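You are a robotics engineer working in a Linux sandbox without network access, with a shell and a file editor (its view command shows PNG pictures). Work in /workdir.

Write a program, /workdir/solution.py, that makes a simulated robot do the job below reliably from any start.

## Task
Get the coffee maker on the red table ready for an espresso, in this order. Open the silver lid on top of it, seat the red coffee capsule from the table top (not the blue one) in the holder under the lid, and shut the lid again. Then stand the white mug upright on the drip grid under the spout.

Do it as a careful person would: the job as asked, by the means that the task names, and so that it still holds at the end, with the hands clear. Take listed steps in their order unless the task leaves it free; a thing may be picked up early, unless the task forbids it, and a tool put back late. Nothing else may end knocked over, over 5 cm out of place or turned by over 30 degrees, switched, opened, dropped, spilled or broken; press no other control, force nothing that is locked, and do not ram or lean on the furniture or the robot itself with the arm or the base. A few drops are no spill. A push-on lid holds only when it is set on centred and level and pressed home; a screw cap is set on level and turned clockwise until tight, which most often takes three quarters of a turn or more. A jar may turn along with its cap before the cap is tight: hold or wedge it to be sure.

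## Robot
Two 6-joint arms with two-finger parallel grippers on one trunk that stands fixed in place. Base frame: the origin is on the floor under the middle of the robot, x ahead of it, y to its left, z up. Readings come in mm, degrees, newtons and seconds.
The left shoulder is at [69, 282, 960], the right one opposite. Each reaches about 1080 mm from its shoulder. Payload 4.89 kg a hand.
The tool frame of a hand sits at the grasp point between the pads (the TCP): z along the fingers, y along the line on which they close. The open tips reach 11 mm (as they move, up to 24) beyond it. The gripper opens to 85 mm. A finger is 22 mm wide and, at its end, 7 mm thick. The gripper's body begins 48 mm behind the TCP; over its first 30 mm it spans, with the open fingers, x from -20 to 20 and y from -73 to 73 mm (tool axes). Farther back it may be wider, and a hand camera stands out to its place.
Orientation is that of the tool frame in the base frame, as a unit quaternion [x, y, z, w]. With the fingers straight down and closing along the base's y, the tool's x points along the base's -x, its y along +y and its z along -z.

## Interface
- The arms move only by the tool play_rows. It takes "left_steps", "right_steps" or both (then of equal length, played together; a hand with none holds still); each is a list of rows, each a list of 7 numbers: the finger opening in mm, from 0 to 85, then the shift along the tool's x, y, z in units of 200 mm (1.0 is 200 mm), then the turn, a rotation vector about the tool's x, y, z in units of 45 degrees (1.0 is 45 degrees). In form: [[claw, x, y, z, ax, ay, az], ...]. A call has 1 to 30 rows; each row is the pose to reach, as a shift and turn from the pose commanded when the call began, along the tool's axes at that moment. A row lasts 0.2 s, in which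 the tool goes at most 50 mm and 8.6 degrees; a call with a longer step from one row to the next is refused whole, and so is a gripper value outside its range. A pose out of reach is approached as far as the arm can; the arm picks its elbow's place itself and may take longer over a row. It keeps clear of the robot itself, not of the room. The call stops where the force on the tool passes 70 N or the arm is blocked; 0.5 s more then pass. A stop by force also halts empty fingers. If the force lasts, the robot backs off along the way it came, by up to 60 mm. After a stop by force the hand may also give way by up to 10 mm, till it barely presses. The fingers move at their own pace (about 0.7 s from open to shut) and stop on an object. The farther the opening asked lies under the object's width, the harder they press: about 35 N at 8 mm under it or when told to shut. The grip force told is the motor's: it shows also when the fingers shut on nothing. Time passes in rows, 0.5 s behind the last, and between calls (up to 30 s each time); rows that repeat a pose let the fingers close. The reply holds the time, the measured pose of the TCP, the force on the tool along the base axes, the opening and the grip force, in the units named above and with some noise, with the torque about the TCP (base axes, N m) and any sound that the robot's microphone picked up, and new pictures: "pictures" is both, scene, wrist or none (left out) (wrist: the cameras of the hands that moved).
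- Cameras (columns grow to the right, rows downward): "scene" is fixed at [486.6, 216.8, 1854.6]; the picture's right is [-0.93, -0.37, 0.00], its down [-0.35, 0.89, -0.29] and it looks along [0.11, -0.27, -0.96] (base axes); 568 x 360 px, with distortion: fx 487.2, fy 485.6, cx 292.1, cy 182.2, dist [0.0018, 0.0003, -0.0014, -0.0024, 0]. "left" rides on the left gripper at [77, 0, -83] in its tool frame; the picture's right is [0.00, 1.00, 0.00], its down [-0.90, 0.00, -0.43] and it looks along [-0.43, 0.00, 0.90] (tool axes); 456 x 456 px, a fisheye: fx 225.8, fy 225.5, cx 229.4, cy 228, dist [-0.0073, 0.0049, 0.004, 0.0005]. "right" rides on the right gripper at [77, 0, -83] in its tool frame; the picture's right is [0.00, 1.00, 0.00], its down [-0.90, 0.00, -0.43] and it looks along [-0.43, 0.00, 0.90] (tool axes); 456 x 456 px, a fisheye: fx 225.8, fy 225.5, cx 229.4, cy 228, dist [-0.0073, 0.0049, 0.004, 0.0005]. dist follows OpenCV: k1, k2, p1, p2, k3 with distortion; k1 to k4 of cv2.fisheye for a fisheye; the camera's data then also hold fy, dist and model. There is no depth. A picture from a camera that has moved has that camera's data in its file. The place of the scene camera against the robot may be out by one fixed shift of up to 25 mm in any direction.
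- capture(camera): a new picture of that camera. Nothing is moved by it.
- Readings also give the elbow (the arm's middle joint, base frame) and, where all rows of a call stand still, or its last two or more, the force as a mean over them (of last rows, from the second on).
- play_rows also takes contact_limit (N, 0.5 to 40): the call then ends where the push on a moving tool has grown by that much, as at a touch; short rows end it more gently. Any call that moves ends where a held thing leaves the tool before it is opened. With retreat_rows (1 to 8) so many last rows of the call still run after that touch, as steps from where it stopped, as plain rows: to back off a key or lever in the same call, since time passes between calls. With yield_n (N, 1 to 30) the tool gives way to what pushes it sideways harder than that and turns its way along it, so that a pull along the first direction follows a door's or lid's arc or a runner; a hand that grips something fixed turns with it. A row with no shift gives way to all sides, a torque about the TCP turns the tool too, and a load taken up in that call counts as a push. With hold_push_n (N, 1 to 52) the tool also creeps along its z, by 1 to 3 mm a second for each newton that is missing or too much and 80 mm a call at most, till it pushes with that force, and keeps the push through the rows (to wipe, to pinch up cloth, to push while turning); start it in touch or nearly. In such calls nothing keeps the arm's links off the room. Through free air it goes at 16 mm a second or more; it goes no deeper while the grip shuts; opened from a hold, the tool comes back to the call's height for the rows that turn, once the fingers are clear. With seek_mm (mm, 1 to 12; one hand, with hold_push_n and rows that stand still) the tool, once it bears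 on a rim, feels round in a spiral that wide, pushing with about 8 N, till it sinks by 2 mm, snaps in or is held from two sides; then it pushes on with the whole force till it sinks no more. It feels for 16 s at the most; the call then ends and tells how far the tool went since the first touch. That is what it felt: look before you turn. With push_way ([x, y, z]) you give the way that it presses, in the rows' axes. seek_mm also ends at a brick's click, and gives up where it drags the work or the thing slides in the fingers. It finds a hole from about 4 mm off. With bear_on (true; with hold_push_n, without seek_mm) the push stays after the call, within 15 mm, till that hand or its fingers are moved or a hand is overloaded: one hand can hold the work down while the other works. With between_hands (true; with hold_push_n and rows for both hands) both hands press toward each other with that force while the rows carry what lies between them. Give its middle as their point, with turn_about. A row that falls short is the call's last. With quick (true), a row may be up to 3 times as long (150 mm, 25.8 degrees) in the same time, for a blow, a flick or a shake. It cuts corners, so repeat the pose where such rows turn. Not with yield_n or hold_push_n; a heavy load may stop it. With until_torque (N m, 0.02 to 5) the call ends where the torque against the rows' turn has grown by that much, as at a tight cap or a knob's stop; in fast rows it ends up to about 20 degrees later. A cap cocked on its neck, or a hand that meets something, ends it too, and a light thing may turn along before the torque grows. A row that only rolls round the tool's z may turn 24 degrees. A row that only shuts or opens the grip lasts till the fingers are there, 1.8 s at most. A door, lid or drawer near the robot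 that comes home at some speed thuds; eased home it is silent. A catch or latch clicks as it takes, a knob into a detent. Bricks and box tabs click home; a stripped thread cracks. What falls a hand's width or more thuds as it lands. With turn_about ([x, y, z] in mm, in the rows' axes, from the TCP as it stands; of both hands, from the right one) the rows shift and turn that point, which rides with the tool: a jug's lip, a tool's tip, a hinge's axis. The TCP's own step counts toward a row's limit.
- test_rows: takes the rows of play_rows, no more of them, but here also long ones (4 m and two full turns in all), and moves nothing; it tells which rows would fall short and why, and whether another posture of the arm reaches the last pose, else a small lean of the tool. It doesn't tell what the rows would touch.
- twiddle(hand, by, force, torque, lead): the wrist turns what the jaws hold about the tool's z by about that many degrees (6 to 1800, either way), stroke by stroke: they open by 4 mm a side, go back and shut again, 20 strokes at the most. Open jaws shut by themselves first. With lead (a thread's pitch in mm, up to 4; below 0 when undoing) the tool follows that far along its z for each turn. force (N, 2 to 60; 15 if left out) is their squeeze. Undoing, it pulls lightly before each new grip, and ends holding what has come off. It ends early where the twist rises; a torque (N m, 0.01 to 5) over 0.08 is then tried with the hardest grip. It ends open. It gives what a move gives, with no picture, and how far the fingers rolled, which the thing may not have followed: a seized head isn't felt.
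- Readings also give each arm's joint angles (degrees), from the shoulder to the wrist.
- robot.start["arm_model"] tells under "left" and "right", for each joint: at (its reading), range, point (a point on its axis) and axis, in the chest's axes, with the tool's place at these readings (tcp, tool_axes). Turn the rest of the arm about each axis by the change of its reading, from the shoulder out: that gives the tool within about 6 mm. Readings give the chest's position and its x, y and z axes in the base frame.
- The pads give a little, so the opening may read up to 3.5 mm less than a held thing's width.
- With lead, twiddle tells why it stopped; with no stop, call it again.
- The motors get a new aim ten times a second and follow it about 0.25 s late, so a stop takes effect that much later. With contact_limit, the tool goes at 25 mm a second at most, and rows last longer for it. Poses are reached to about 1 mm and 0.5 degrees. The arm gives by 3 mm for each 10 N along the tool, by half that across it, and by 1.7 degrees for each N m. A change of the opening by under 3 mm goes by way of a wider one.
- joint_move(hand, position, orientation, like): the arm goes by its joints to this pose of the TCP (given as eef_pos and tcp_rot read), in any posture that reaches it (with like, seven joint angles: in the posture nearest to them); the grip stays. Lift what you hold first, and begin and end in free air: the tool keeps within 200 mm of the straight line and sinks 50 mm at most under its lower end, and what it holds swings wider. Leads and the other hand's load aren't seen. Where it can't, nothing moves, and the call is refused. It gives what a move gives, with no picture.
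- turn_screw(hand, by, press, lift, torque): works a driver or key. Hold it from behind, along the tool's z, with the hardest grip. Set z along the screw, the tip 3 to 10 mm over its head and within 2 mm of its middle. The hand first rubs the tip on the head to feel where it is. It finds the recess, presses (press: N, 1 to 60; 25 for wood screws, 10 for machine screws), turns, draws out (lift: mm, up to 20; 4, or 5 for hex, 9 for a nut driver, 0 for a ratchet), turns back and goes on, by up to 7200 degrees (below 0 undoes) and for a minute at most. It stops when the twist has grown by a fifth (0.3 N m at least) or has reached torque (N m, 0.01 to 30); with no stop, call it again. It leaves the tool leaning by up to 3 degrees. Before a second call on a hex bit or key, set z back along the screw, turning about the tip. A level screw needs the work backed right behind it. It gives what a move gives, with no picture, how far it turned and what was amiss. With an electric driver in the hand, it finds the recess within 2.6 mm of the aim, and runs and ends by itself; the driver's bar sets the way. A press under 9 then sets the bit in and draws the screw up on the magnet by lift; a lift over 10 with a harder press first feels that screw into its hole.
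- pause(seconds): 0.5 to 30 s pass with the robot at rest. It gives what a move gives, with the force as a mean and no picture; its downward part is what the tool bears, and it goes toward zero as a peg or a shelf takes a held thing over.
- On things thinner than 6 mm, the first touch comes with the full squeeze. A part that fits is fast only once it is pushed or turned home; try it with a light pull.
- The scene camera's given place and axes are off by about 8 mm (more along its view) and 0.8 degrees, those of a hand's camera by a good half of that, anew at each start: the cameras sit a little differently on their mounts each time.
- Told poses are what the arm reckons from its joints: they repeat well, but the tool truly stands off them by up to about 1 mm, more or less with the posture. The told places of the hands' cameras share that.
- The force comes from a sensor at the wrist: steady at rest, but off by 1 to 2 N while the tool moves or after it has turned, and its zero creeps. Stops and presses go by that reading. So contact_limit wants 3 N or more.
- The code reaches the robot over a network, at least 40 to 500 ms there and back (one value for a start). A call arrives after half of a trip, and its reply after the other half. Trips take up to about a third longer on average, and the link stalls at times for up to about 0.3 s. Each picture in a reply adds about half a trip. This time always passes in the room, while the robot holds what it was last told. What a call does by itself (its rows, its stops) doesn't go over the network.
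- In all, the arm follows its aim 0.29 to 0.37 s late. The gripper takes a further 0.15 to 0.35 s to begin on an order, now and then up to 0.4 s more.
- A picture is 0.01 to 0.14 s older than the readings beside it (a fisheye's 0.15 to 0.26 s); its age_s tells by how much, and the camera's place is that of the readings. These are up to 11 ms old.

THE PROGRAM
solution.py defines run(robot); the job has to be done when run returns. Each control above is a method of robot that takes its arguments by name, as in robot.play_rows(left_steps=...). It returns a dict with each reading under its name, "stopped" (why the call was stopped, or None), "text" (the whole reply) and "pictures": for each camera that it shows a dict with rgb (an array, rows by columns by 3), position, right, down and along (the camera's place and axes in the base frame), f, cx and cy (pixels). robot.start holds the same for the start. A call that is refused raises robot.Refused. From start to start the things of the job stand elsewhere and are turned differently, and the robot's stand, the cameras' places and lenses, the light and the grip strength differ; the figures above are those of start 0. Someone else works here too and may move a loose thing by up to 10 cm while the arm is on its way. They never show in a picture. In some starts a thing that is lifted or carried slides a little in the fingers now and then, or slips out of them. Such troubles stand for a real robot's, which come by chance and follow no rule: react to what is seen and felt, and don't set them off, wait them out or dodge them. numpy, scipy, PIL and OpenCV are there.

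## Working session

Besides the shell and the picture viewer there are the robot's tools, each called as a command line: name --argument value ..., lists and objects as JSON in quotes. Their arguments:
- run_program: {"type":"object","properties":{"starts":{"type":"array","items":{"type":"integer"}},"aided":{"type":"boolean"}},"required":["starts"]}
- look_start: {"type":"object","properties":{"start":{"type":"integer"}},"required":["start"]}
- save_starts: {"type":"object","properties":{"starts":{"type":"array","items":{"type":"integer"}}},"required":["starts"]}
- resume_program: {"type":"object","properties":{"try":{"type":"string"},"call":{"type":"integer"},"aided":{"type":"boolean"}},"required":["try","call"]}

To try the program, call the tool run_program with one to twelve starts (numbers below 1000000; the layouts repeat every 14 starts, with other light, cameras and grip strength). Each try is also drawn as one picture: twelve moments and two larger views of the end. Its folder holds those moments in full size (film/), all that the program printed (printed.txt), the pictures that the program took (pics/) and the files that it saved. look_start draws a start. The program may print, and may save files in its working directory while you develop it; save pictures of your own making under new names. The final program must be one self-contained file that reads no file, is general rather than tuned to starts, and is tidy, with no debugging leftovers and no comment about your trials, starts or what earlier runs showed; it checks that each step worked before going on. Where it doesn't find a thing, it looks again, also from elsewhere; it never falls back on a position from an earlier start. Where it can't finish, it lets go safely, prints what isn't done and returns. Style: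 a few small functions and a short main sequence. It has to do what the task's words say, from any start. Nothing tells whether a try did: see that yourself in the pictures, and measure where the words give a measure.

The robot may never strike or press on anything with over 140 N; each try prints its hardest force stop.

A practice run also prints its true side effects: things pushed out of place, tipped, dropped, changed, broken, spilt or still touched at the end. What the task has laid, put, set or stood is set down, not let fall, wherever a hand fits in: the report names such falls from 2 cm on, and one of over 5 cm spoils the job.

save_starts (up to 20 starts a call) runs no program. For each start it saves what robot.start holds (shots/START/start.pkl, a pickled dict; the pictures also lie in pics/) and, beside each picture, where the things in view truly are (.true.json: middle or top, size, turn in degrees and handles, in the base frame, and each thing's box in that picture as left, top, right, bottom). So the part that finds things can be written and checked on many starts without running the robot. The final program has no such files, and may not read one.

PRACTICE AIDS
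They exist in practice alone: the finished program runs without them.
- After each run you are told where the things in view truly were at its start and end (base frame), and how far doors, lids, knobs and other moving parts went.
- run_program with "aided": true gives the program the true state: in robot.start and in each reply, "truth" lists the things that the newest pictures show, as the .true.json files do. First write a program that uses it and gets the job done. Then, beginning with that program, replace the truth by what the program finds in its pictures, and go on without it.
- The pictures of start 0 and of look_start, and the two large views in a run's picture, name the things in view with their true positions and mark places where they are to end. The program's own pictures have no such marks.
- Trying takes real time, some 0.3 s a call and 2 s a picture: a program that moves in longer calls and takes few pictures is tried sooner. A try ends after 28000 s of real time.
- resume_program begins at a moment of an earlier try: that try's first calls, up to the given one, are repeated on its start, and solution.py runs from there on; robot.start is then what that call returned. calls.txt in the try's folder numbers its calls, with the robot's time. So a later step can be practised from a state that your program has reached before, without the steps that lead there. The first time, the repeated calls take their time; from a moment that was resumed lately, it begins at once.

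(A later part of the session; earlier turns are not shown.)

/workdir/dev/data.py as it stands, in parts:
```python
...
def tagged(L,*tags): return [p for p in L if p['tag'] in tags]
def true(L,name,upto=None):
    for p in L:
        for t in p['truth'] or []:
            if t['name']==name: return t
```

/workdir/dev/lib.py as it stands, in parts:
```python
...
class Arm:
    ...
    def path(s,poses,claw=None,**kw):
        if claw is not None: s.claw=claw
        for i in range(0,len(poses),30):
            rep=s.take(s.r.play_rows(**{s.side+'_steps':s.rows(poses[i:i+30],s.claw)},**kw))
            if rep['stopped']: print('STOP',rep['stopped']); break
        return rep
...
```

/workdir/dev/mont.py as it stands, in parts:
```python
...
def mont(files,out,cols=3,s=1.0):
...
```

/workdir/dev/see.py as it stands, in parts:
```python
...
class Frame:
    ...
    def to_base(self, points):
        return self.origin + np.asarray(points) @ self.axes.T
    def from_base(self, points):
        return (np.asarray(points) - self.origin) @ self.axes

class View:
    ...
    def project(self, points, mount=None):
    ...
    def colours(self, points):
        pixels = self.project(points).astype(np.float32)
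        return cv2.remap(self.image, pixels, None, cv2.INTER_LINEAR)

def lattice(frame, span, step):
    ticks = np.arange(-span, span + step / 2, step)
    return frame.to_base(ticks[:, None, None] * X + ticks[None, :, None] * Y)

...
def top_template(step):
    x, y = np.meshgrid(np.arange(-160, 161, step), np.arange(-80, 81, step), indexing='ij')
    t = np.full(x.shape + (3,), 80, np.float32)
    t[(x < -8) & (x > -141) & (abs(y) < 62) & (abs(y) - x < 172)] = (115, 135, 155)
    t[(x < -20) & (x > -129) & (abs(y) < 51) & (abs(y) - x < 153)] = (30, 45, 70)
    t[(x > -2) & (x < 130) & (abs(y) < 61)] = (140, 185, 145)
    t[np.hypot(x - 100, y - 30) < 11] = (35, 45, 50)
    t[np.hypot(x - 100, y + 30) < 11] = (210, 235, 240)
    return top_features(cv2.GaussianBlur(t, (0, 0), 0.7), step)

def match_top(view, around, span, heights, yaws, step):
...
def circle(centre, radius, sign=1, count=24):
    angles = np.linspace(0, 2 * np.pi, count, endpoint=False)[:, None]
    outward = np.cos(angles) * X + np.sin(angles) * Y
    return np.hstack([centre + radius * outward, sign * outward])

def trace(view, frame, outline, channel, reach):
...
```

View /workdir/v/a.png

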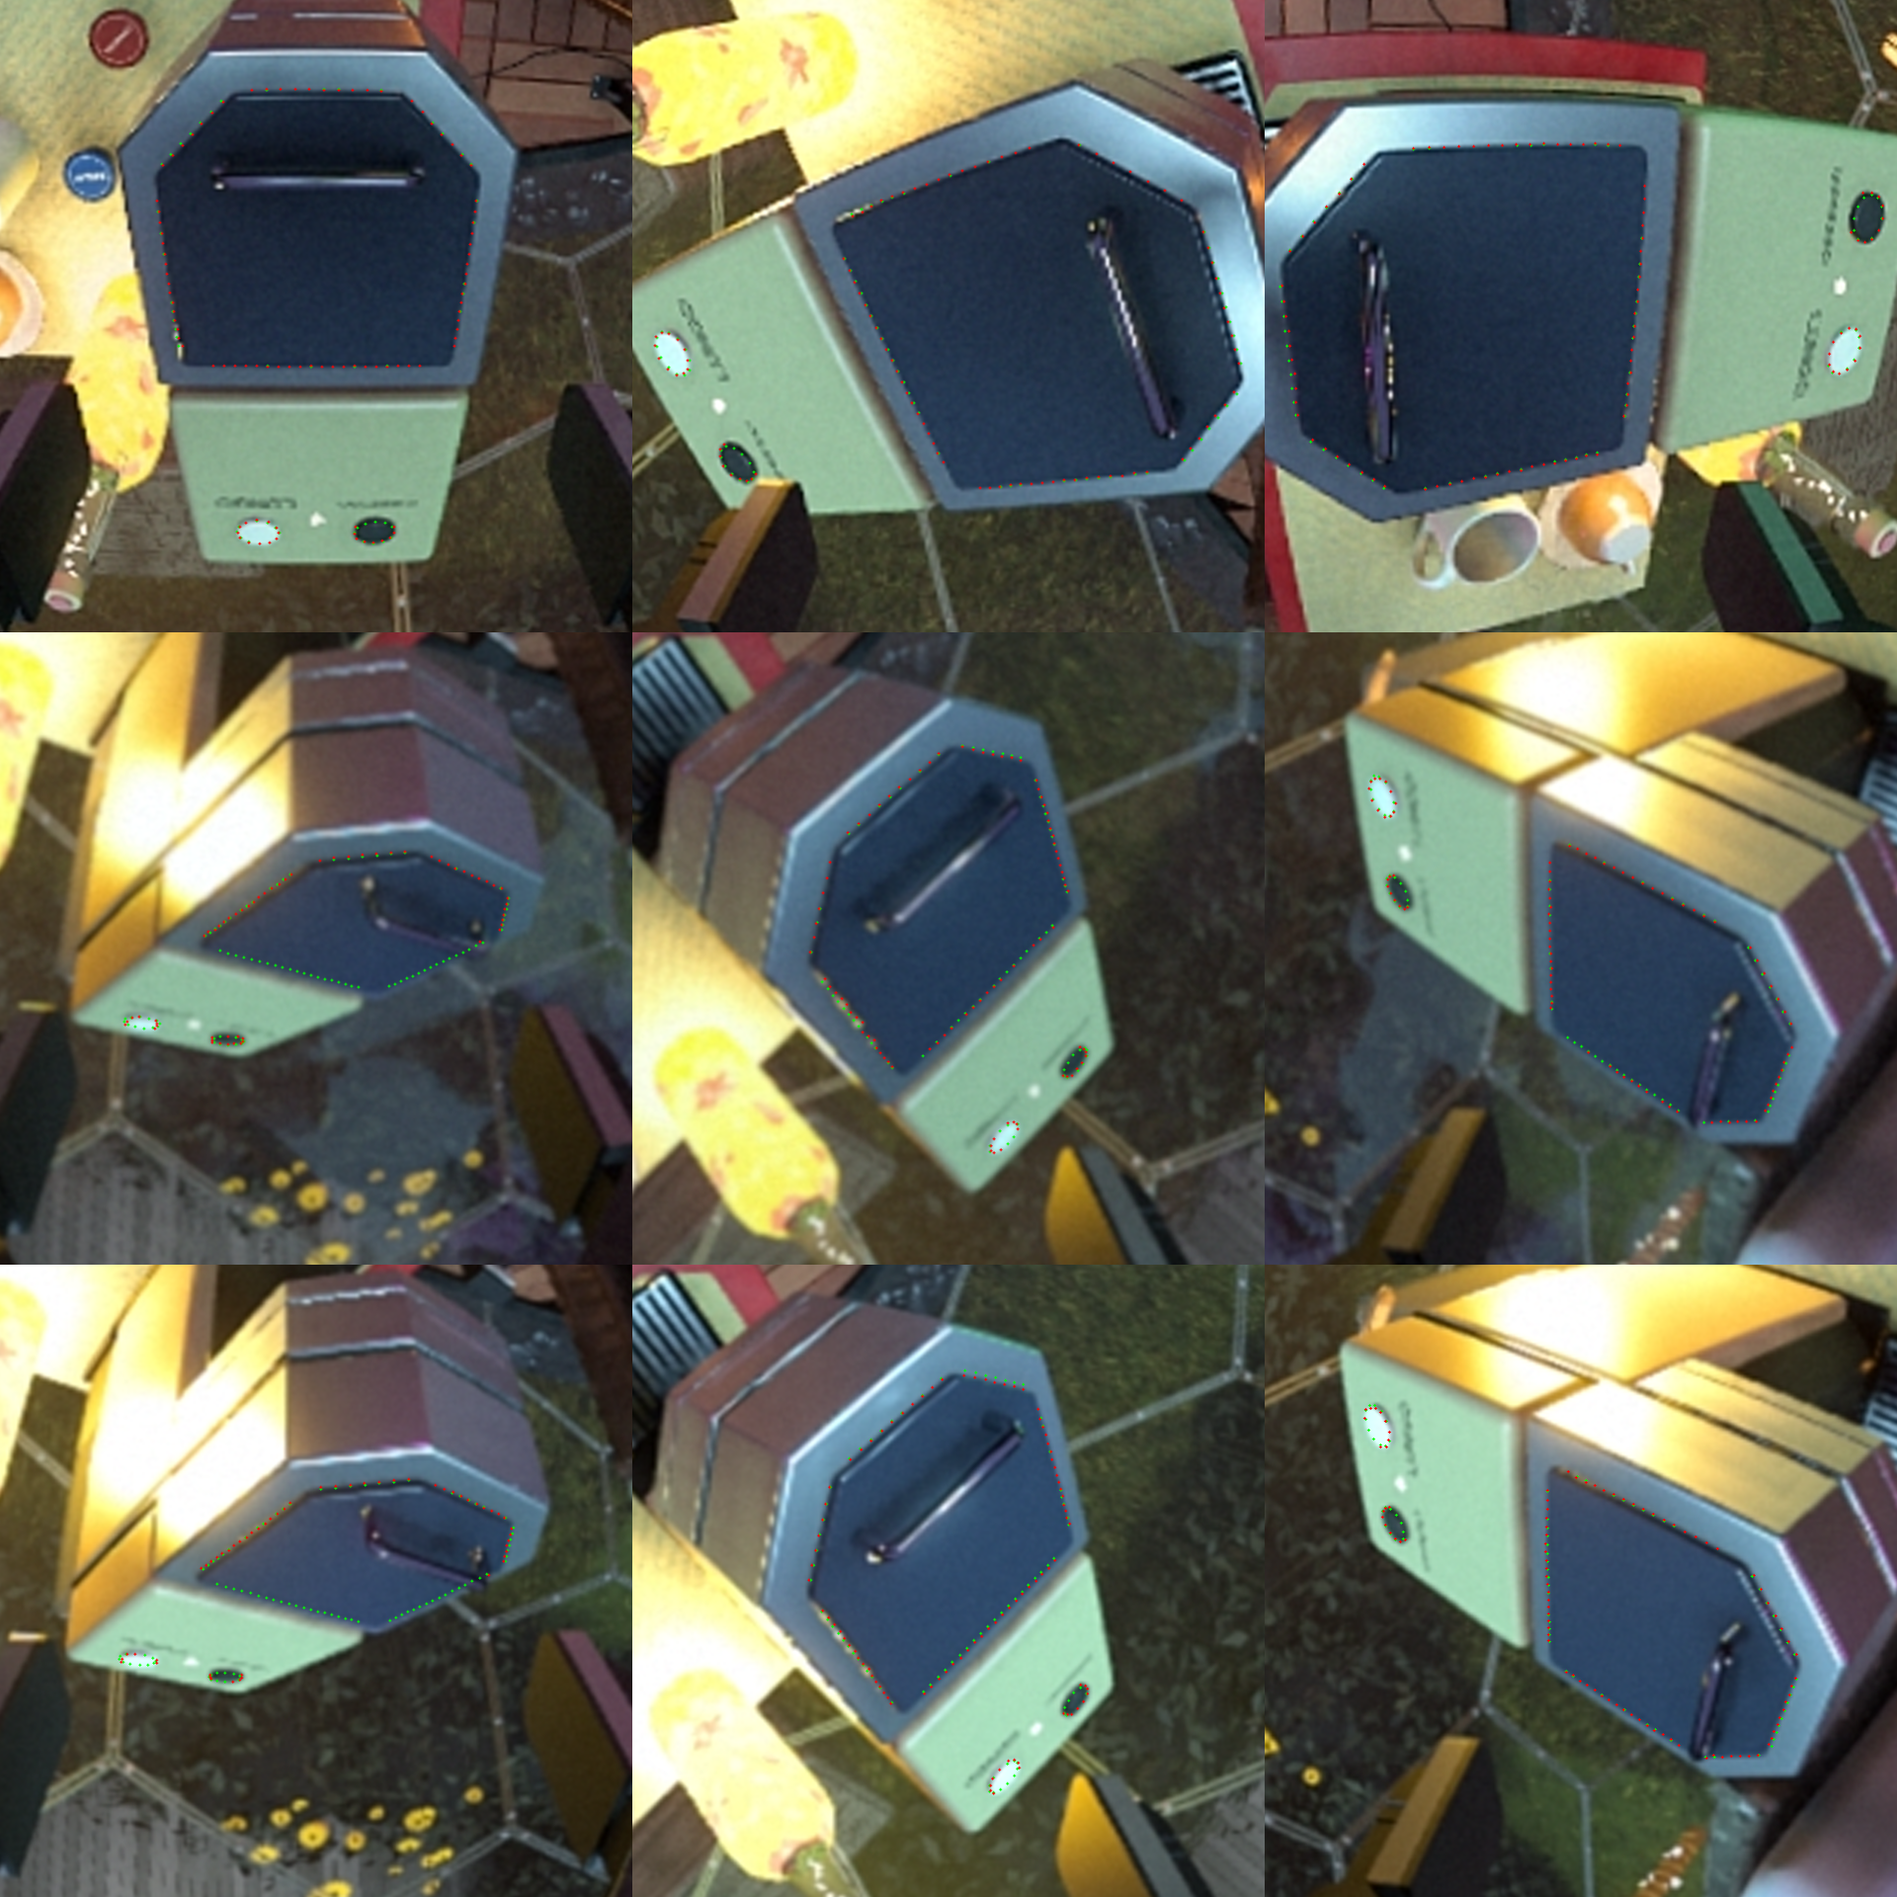

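```bash
cd /workdir; cat > dev/kin.py <<'E'
import numpy as np
from scipy.spatial.transform import Rotation as Rot
def rot(a,d): return Rot.from_rotvec(np.radians(d)*np.asarray(a,float)/np.linalg.norm(a)).as_matrix()
def tool(h=0,t=0,r=0): return rot([0,0,1],h)@rot([0,1,0],-t)@np.diag([-1.,1,-1])@rot([0,0,1],r)
def ik(side,p,R):
    "reach of wrist 1 from the shoulder, J1, J5 (90 = neutral), J6"
    s=1 if side=='left' else -1
    S=np.array([60,420*s,960.]); W=p-242*R[:,2]-S
    r=np.hypot(W[0],W[1]); a=np.arctan2(W[1],W[0])+s*np.arcsin(133/r)
    fwd=np.array([np.cos(a),np.sin(a),0]); n=np.array([-np.sin(a),np.cos(a),0])
    a5=np.cross(R[:,2],n); a5/=np.linalg.norm(a5)
    C=W-99.7*a5
    j6=np.degrees(np.arctan2(-a5@R[:,1],-a5@R[:,0]))
    return np.hypot(C@fwd,C[2]),np.degrees(a),np.degrees(np.arccos(R[:,2]@n)),j6,C+S+n*s*133
if __name__=='__main__':
    np.set_printoptions(precision=1,suppress=True)
    print(ik('right',np.array([373.1,-106.6,1238.9]),tool()), np.hypot(np.hypot(342.9-60,-265.2+420),521))
    print(ik('left',np.array([464.7,313,1263.5]),tool()))
    print(ik('right',np.array([905,-77,917]),tool()))
    for piv in ([895,235,1024],[795,135,1024]):
      for off,h,t,r in [((-110,-40,130),40,45,140),((-110,-40,130),40,45,-140),((-90,-10,110),35,40,90),((-90,-10,110),35,40,-90),((-60,0,120),35,35,0),((-60,0,120),35,40,0),((-100,-20,130),35,40,100)]:
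        R=tool(h,t,r); p=np.array(piv)+off
        print(off,h,t,r,np.array(ik('right',p,R)[:4]),'cam',np.array(off)+R@[77,0,-83],R@[-.43,0,.9]*100)
E
python3 dev/kin.py
```

```text
(np.float64(612.8453110180727), np.float64(27.55637411772242), np.float64(90.0), np.float64(-27.55637411772242), array([ 346.2, -270.6, 1480.9])) 612.7286919999748
(np.float64(621.2144839959346), np.float64(3.7154166863169573), np.float64(90.0), np.float64(-3.7154166863169573), array([ 356.6,  439.3, 1505.5]))
(np.float64(826.8162928847079), np.float64(13.707183525266304), np.float64(90.0), np.float64(-13.707183525266304), array([ 839.7, -229.8, 1159. ]))
(-110, -40, 130) 40 45 140 [ 757.1   30.6   83.3 -133.3] cam [-154.8  -13.   230.4] [ 48.7   4.8 -86.9]
(-110, -40, 130) 40 45 -140 [757.1  30.6  83.3 146.7] cam [-91.2 -88.8 230.4] [ 13.1  47.1 -86.9]
(-90, -10, 110) 35 40 90 [800.2  32.8  88.6 -88.3] cam [-177.9   22.5  173.6] [ 72.1  -2.  -68.9]
(-90, -10, 110) 35 40 -90 [800.2  32.8  88.6  91.7] cam [ -89.5 -103.7  173.6] [ 22.7  68.4 -68.9]
(-60, 0, 120) 35 35 0 [849.4  32.3  88.5   2.2] cam [-150.7  -63.5  143.8] [ 71.1  49.8 -49.1]
(-60, 0, 120) 35 40 0 [831.3  32.2  88.2   2.1] cam [-152.   -64.4  134.1] [ 74.4  52.1 -41.3]
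(-100, -20, 130) 35 40 100 [794.7  32.6  88.4 -98.1] cam [-178.8   17.4  202.2] [ 67.   -4.8 -73.7]
(-110, -40, 130) 40 45 140 [ 627.3   27.3   81.1 -131. ] cam [-154.8  -13.   230.4] [ 48.7   4.8 -86.9]
(-110, -40, 130) 40 45 -140 [627.3  27.3  81.1 149. ] cam [-91.2 -88.8 230.4] [ 13.1  47.1 -86.9]
(-90, -10, 110) 35 40 90 [669.   30.2  86.9 -86.4] cam [-177.9   22.5  173.6] [ 72.1  -2.  -68.9]
(-90, -10, 110) 35 40 -90 [669.   30.2  86.9  93.6] cam [ -89.5 -103.7  173.6] [ 22.7  68.4 -68.9]
(-60, 0, 120) 35 35 0 [719.4  29.8  87.    4.2] cam [-150.7  -63.5  143.8] [ 71.1  49.8 -49.1]
(-60, 0, 120) 35 40 0 [700.1  29.7  86.6   4. ] cam [-152.   -64.4  134.1] [ 74.4  52.1 -41.3]
(-100, -20, 130) 35 40 100 [665.3  29.9  86.7 -96.1] cam [-178.8   17.4  202.2] [ 67.   -4.8 -73.7]
```

```bash
cd /workdir; cat > dev/t2.py <<'E'
import sys,time,json; sys.path.insert(0,'dev')
from see import *; from data import *; from mont import mont
np.set_printoptions(precision=2, suppress=True, linewidth=170)
def model(d,eye):
    xb,w,xc,xf,wf,bx,by,br,bz,pz,br2,th,bth,wth=d
    pl=np.array([(xb,-w),(xb,w),(xc,w),(xf,wf),(xf,-wf),(xc,-w)])
    rows=[]
    for (a,b),n in zip(zip(pl,np.roll(pl,-1,0)),[20,16,7,10,7,16]):
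        al=(b-a)/np.linalg.norm(b-a)
        rows+=[[*(a+(b-a)*s),pz,al[1],-al[0],0] for s in np.linspace(.12,.88,n)]
    out=[]
    for o,t,sg in [(np.array(rows),th,1),(circle([bx,by,bz],br,1,12),bth,1),(circle([bx,-by,bz],br2,-1,12),wth,-1)]:
        o[:,2]-=t*(sg*((eye-o[:,:3])*o[:,3:]).sum(1)>0); out.append(o)
    return np.vstack(out)
d0=np.array([-16,54,-101,-129.4,26,101,30,10.3,5,2,11.,1,2,1])
CH=[0,.3,.7]; SIG=np.tile([3,3,3,.3,.3,.3],2)
D=[]
for n in STARTS:
    L=log(n); piv=np.array(true(L,'coffee maker lid')['pivot'])
    D.append((piv,tagged(L,'calL'),tagged(L,'calR')[2:]))
def rob(r,s): return np.sign(r)*s*np.sqrt(np.log1p((r/s)**2))
def fit_one(piv,pl,pr,d,q=None):
    mounts=np.zeros((2,6)) if q is None else q.copy()
    views=[(View(p,mounts[0]),0) for p in pl]+[(View(p,mounts[1]),1) for p in pr]
    f=Frame(piv); O=[model(d,f.from_base(v.data['position'])) for v,_ in views]
    for reach in ([4,5,3,2.5] if q is None else [2.5]):
        F=[match_top(v,piv,185,[piv[2]+2],[0],1.5)[1] if reach==4 else f for v,_ in views]
        if reach==4: F=[Frame(g.origin-[0,0,2]) for g in F]
        T=[trace(v,g,o,CH,reach) for (v,_),o,g in zip(views,O,F)]
        def res(x):
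            m=x.reshape(2,6)
            return np.concatenate([rob((((v.project(f.to_base(o[:,:3]),m[k])-px)*ac).sum(1))[ok],reach/5) for (v,k),(px,ac,ok),o in zip(views,T,O)]+[x/SIG*.7])
        r=least_squares(res,mounts.ravel(),x_scale=SIG); mounts[:]=r.x.reshape(2,6)
    return mounts,views,T,f,r
S=[fit_one(*x,d0) for x in D]
d=d0; N=len(d)
for it in range(4):
    def res(x):
        out=[]
        for i,(m,views,T,f,_) in enumerate(S):
            m=x[N+12*i:N+12+12*i].reshape(2,6)
            out+=[rob((((v.project(f.to_base(model(x[:N],f.from_base(v.data['position']))[:,:3]),m[k])-px)*ac).sum(1))[ok],.5) for (v,k),(px,ac,ok) in zip(views,T)]+[m.ravel()/SIG*.7]
        return np.concatenate(out)
    x=np.r_[d,np.concatenate([s[0].ravel() for s in S])]
    sp=np.zeros((len(res(x)),len(x)),bool); sp[:,:N]=1; a=0
    for i,s in enumerate(S):
        k=sum(t[2].sum() for t in s[2])+12; sp[a:a+k,N+12*i:N+12+12*i]=1; a+=k
    r=least_squares(res,x,jac_sparsity=sp,x_scale='jac',max_nfev=15,tr_options=dict(atol=1e-10,btol=1e-10))
    d=r.x[:N]; print(d,np.median(abs(r.fun)))
    S=[fit_one(*x,d,r.x[N+12*i:N+12+12*i].reshape(2,6)) for i,x in enumerate(D)]
for n,s in zip(STARTS,S): print(n,s[0].ravel(),'%.2f'%np.median(abs(s[4].fun)))
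M=np.array([s[0].ravel() for s in S]); print(M.mean(0),M.std(0))
pickle.dump(dict(zip(STARTS,M)),open('dev/mounts.pkl','wb'))
E
sed -i 's/t\[(x < -8) & (x > -141) & (abs(y) < 62) & (abs(y) - x < 172)\]/t[(x < -5) \& (x > -141) \& (abs(y) < 65) \& (abs(y) - x < 172)]/; s/t\[(x < -20) & (x > -129) & (abs(y) < 51) & (abs(y) - x < 153)\]/t[(x < -16) \& (x > -129) \& (abs(y) < 54) \& (abs(y) - x < 155)]/; s/(x > -2) & (x < 130) & (abs(y) < 61)/(x > 1) \& (x < 137) \& (abs(y) < 64)/; s/np.hypot(x - 100,/np.hypot(x - 104,/' dev/see.py
time python3 dev/t2.py
```

```text
[ -16.86   53.23 -100.06 -127.91   25.48   97.67   29.75    9.59    6.29    3.02   10.72    2.62    3.39    0.54] 0.21063303712034404
[ -17.07   53.1  -100.02 -127.8    25.5    97.13   29.67    9.56    6.55    3.27   10.72    2.85    3.62    0.44] 0.22153510150171232
[ -17.12   53.07 -100.02 -127.77   25.49   97.06   29.67    9.54    6.55    3.3    10.69    2.91    3.67    0.45] 0.21826084854191144
[ -17.15   53.06 -100.01 -127.76   25.49   97.03   29.66    9.53    6.55    3.32   10.69    2.93    3.7     0.44] 0.21591063526055368
0 [ 0.49  3.98  4.84  0.06  0.08  0.12 -0.56 -1.73 -1.11  0.2   0.07 -0.01] 0.21
1 [-3.48  2.71  4.22  0.32 -0.63 -0.33 -2.52 -0.84 -1.39  0.16 -0.52 -0.67] 0.22
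2 [ 1.81  1.52 -7.54  0.47  0.09  0.07  0.63  2.69 -4.59 -0.07  0.26 -0.25] 0.30
3 [ 4.7   3.06 -3.88  0.03 -0.06 -0.16  0.29 -2.99  1.72 -0.38  0.29 -0.44] 0.20
4 [ 1.29 -1.35 -0.86  0.15 -0.13 -0.26 -2.54 -1.78  3.24  0.39 -0.1  -0.2 ] 0.21
5 [ 3.16  1.72  5.42 -0.23 -0.17 -0.14 -1.96  1.08  4.6   0.09 -0.17 -0.12] 0.21
7 [ 1.82 -1.18  0.08  0.01  0.15 -0.15 -2.16 -1.66 -2.71 -0.23 -0.26  0.5 ] 0.27
8 [-0.8   1.35  2.3  -0.36 -0.47  0.14 -1.08  0.15  3.93  0.69  0.25  0.09] 0.21
9 [-0.69  3.26 -0.29  0.07 -0.4   0.04  0.62  1.28 -2.57 -0.08 -0.24  0.33] 0.19
10 [ 3.76 -1.83  1.96 -0.01 -0.35 -0.52 -2.94 -3.89 -4.48 -0.18  0.25 -0.13] 0.22
11 [  3.17  -5.19 -11.44   0.07  -0.14   0.04   3.49   0.13   2.05   0.1   -0.4   -0.12] 0.30
13 [-0.35  4.22  1.81 -0.05 -0.44  0.28  2.84  4.07 -1.96 -0.34  0.26 -0.58] 0.18
[ 1.24  1.02 -0.28  0.04 -0.21 -0.07 -0.49 -0.29 -0.27  0.03 -0.03 -0.13] [2.23 2.72 4.88 0.21 0.24 0.22 2.03 2.22 3.1  0.3  0.28 0.33]
real	0m38.962s
user	0m38.688s
sys	0m0.361s
```

```bash
cd /workdir; cat > dev/t3.py <<'E'
exec(open('dev/t2.py').read().split("S=[fit_one")[0])
d=np.array([-17.15,53.06,-100.01,-127.76,25.49,97.03,29.66,9.53,6.55,3.32,10.69,2.93,3.7,0.44])
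ims=[]
for n in (11,2,7):
    m,views,T,f,r=fit_one(*D[STARTS.index(n)],d); print(n,m.ravel(),D[STARTS.index(n)][0],[(p['f'],p['fy'],p['cx'],p['cy'],p['dist']) for p in D[STARTS.index(n)][1][:1]])
    for (v,k),(px,ac,ok) in list(zip(views,T))[:4]:
        im=cv2.resize(v.data['rgb'][...,::-1],None,fx=2.4,fy=2.4,interpolation=cv2.INTER_CUBIC)
        P=v.project(f.to_base(model(d,f.from_base(v.data['position']))[:,:3]))
        e=((P-px)*ac).sum(1); print('  ',np.median(abs(e[ok])),ok.mean())
        for p,q,o in zip(P,px,ok):
            cv2.circle(im,tuple(int(x) for x in p*2.4+.7),1,(0,255,0),-1)
            if o: cv2.circle(im,tuple(int(x) for x in q*2.4+.7),1,(0,0,255),-1)
        c=(P.max(0)+P.min(0))*1.2; im=cv2.getRectSubPix(im,(500,500),tuple(c)); ims.append(im)
mont(ims,'v/a.png',4,1)
E
python3 dev/t3.py
```

```text
11 [  3.13  -5.34 -11.46   0.09  -0.14   0.03   3.7   -0.14   1.82   0.18  -0.34  -0.15] [ 795.  135. 1024.] [(225.8, 225.5, 229.4, 228.0, array([-0.01,  0.  ,  0.  ,  0.  ]))]
   0.28558282297004745 1.0
   0.32049402330889454 1.0
   0.5112161625480391 1.0
   0.3230585624867062 0.92
2 [ 1.78  1.53 -7.53  0.47  0.09  0.07  0.61  2.67 -4.6  -0.07  0.26 -0.25] [ 845.  185. 1024.] [(225.8, 225.5, 229.4, 228.0, array([-0.01,  0.  ,  0.  ,  0.  ]))]
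   0.302344694999485 1.0
   0.5891040499692048 1.0
   0.5182497238860703 1.0
   0.2091508854156967 1.0
7 [ 1.8  -1.21  0.04  0.01  0.15 -0.15 -2.27 -1.55 -2.62 -0.24 -0.28  0.49] [ 845.  185. 1024.] [(225.8, 225.5, 229.4, 228.0, array([-0.01,  0.  ,  0.  ,  0.  ]))]
   0.293693117316019 1.0
   0.24218457912035152 1.0
   0.41406518237511797 1.0
   0.2790730896531385 0.98
```

View /workdir/v/a.png

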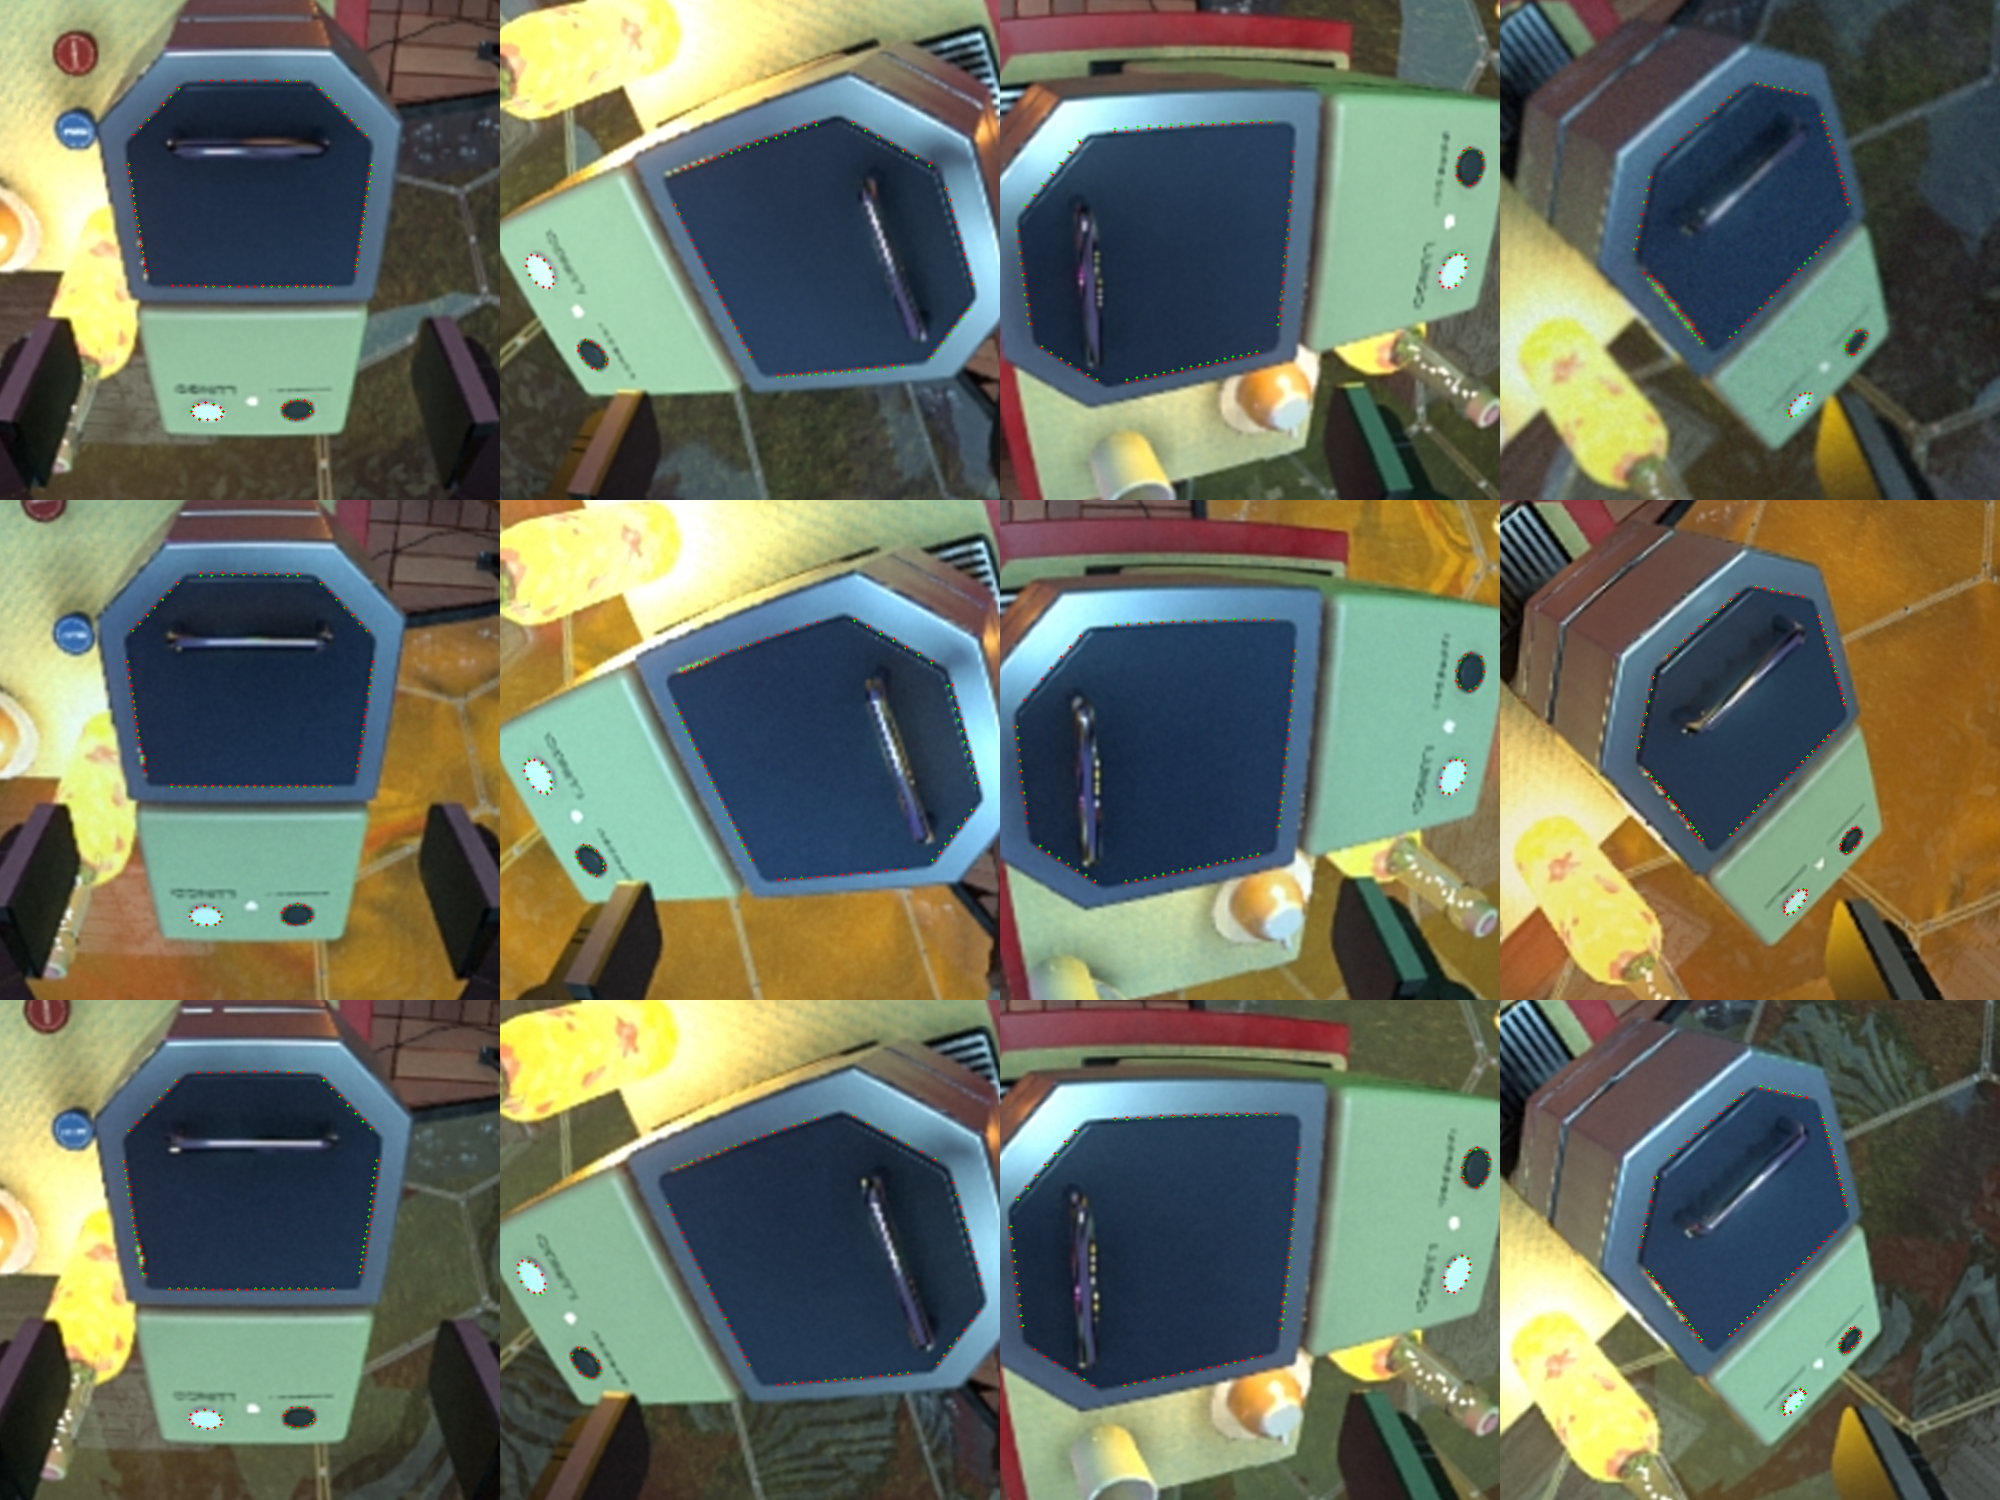

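```bash
cd /workdir; cat > dev/t4.py <<'E'
import sys,time,json; sys.path.insert(0,'dev')
from see import *; from data import *; from mont import mont
M=pickle.load(open('dev/mounts.pkl','rb'))
def V(n,p): return View(p,M[n][:6] if p['side']=='left' else M[n][6:])
def crop(v,c,span,step): return np.clip(v.colours(lattice(Frame(c),span,step))[::-1,::-1,::-1],0,255).astype(np.uint8)
if __name__=='__main__':
  ims=[]
  for n in STARTS:
    L=log(n); piv=np.array(true(L,'coffee maker lid')['pivot']); c=np.array(true(L,'coffee capsule')['centre'])+[0,0,13]
    ps=tagged(L,'calR')+tagged(L,'table','capTop','capPre')[:3]
    for p in [ps[i] for i in (0,1,3,4,5,6)]: ims.append(crop(V(n,p),c,40,.55))
    for p in [ps[i] for i in (0,1,4,5)]: ims.append(crop(V(n,p),piv+[35,-185,-277],40,.55))
    for p in tagged(L,'seated')[:1]+tagged(L,'seatedL')+tagged(L,'open'): ims.append(crop(V(n,p),piv+[-76,0,-39 if p['tag']!='open' else -66],40,.55))
  mont(ims,'v/a.png',13,1)
E
python3 dev/t4.py
```

```text
(no output)
```

View /workdir/v/a.png

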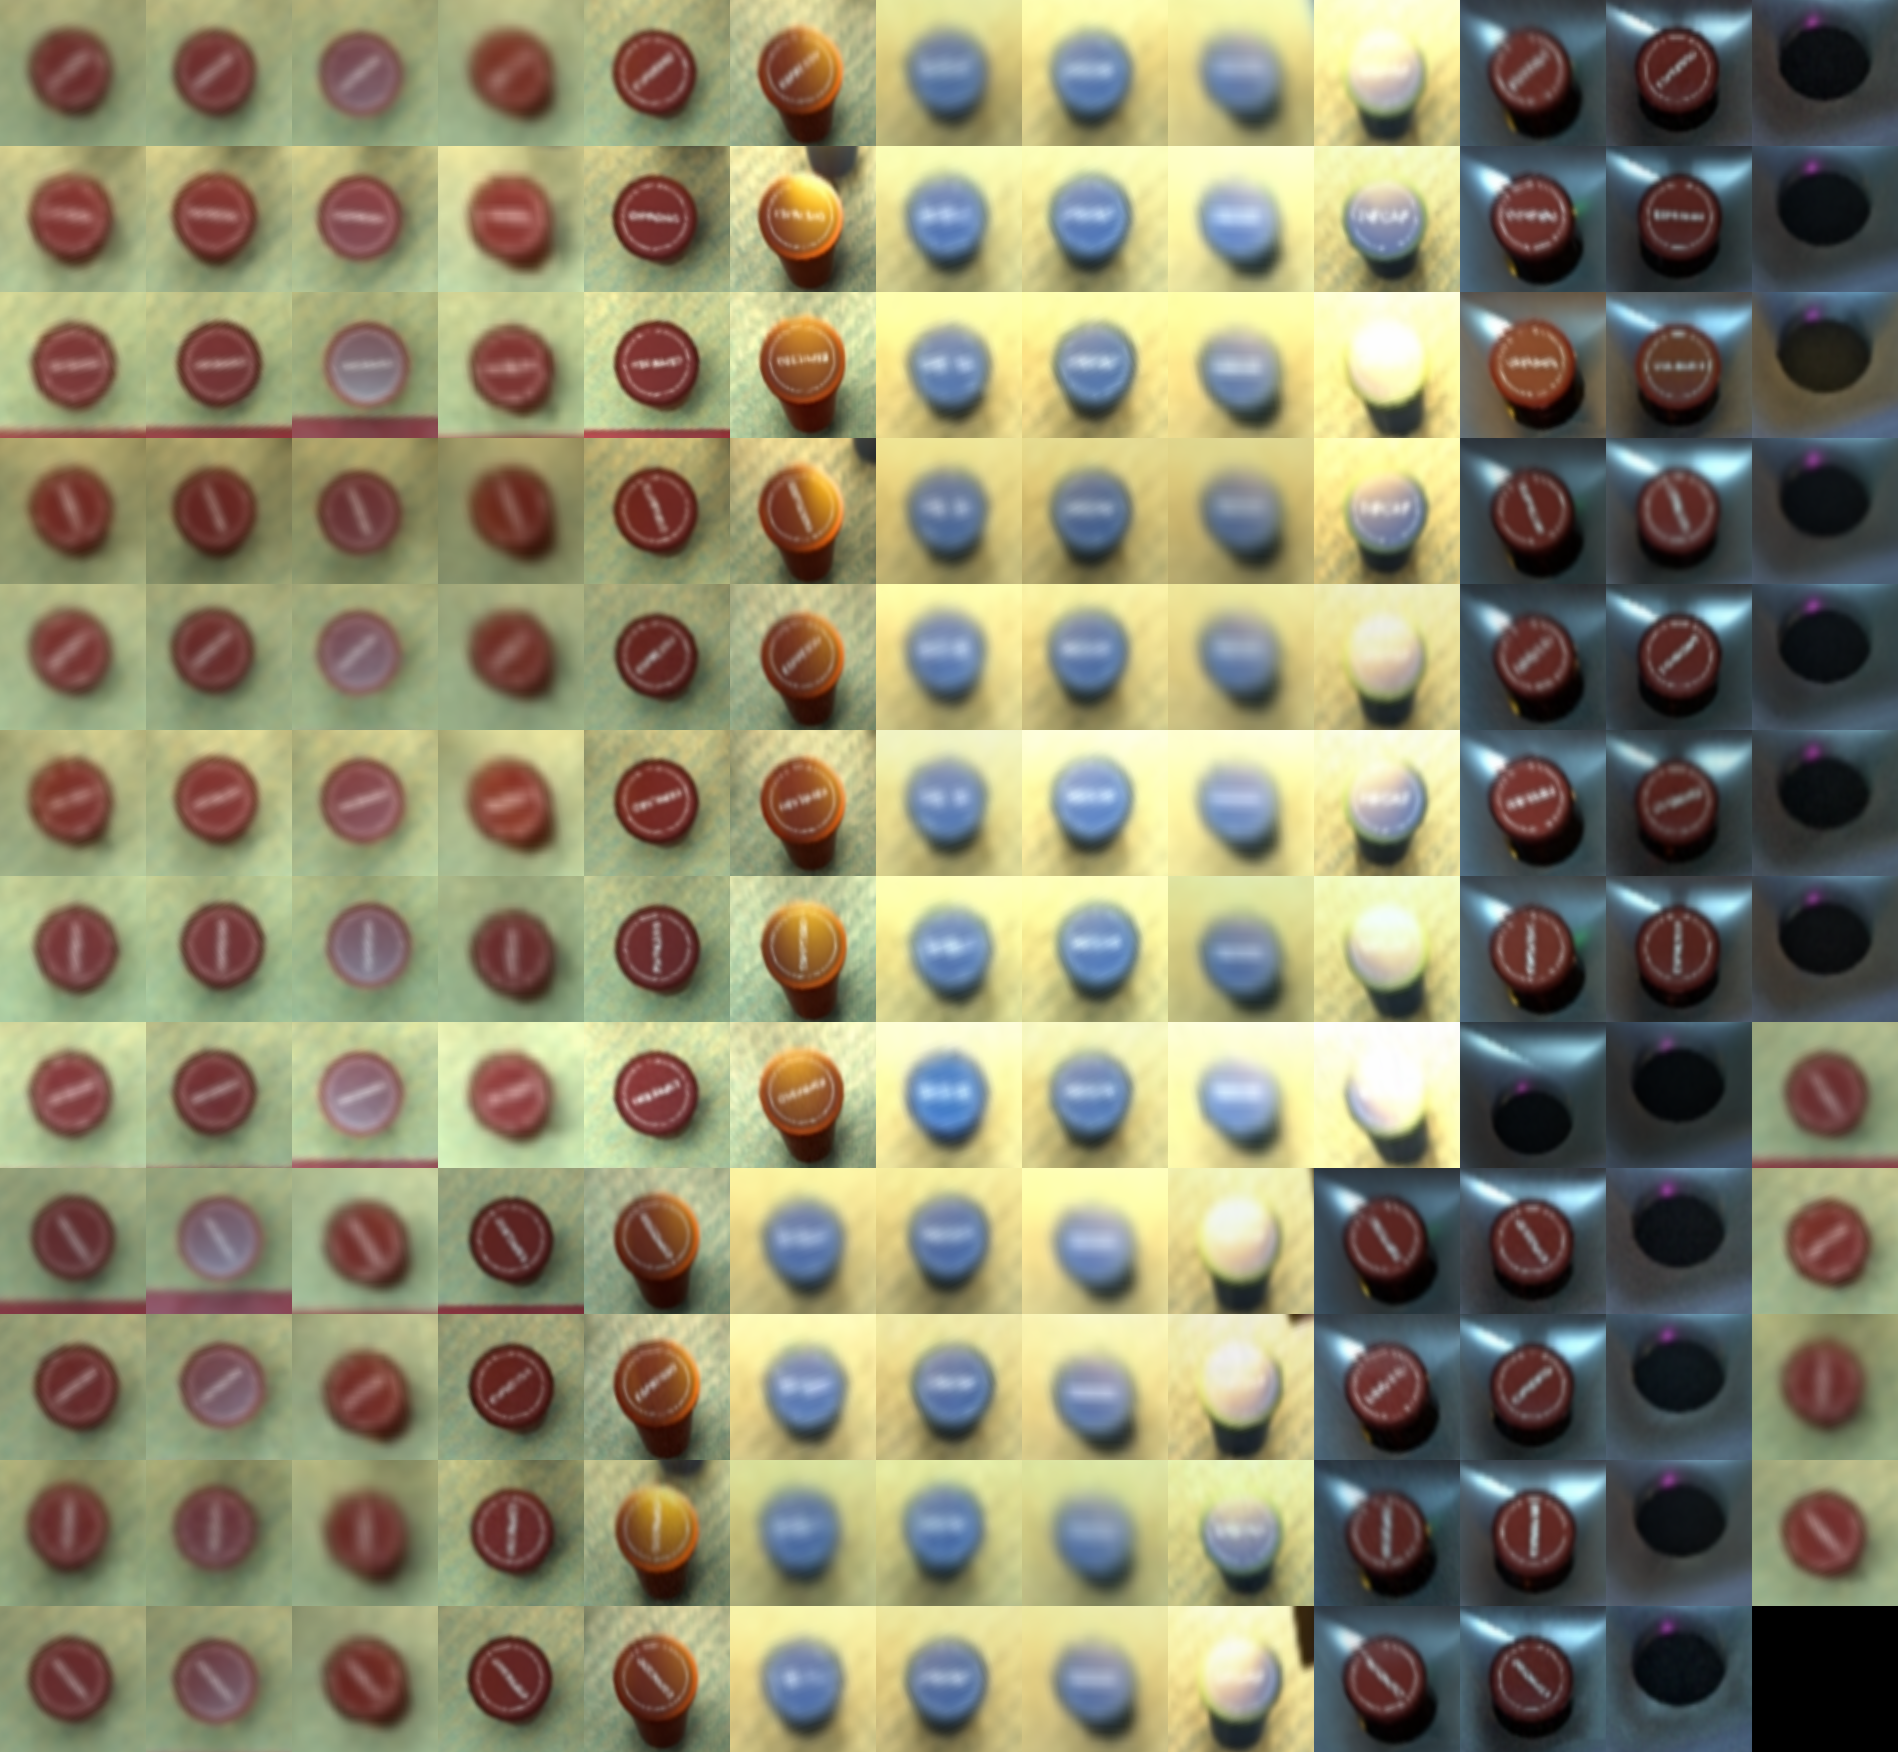

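```bash
cd /workdir; cat > dev/t5.py <<'E'
exec(open('dev/t4.py').read().split("if __name__")[0])
def mug_truth(p):
    for t in p['truth'] or []:
        if t['name']=='mug':
            a=np.radians(t['yaw']); return np.array(t['centre'])+[-19*np.cos(a),-19*np.sin(a),t['foot_top_z'][1]-t['centre'][2]],t['yaw']
if __name__=='__main__':
  ims=[]
  for n in STARTS[:10]:
    L=log(n); piv=np.array(true(L,'coffee maker lid')['pivot'])
    ps=[tagged(L,'calR')[0]]+tagged(L,'table')+tagged(L,'mugTop')[:1]+tagged(L,'mugPre')[:1]+tagged(L,'mugGrip')[:1]+tagged(L,'mugTop')[-1:]+tagged(L,'mugSide')[-1:]+tagged(L,'mugEnd')+tagged(L,'end')
    row=[crop(V(n,p),(mug_truth(p) or mug_truth(ps[2]))[0],90,.85) for p in ps]
    ims+=row+[row[0]*0]*(9-len(row))
  mont(ims,'v/a.png',9,1)
E
python3 dev/t5.py
```

```text
(no output)
```

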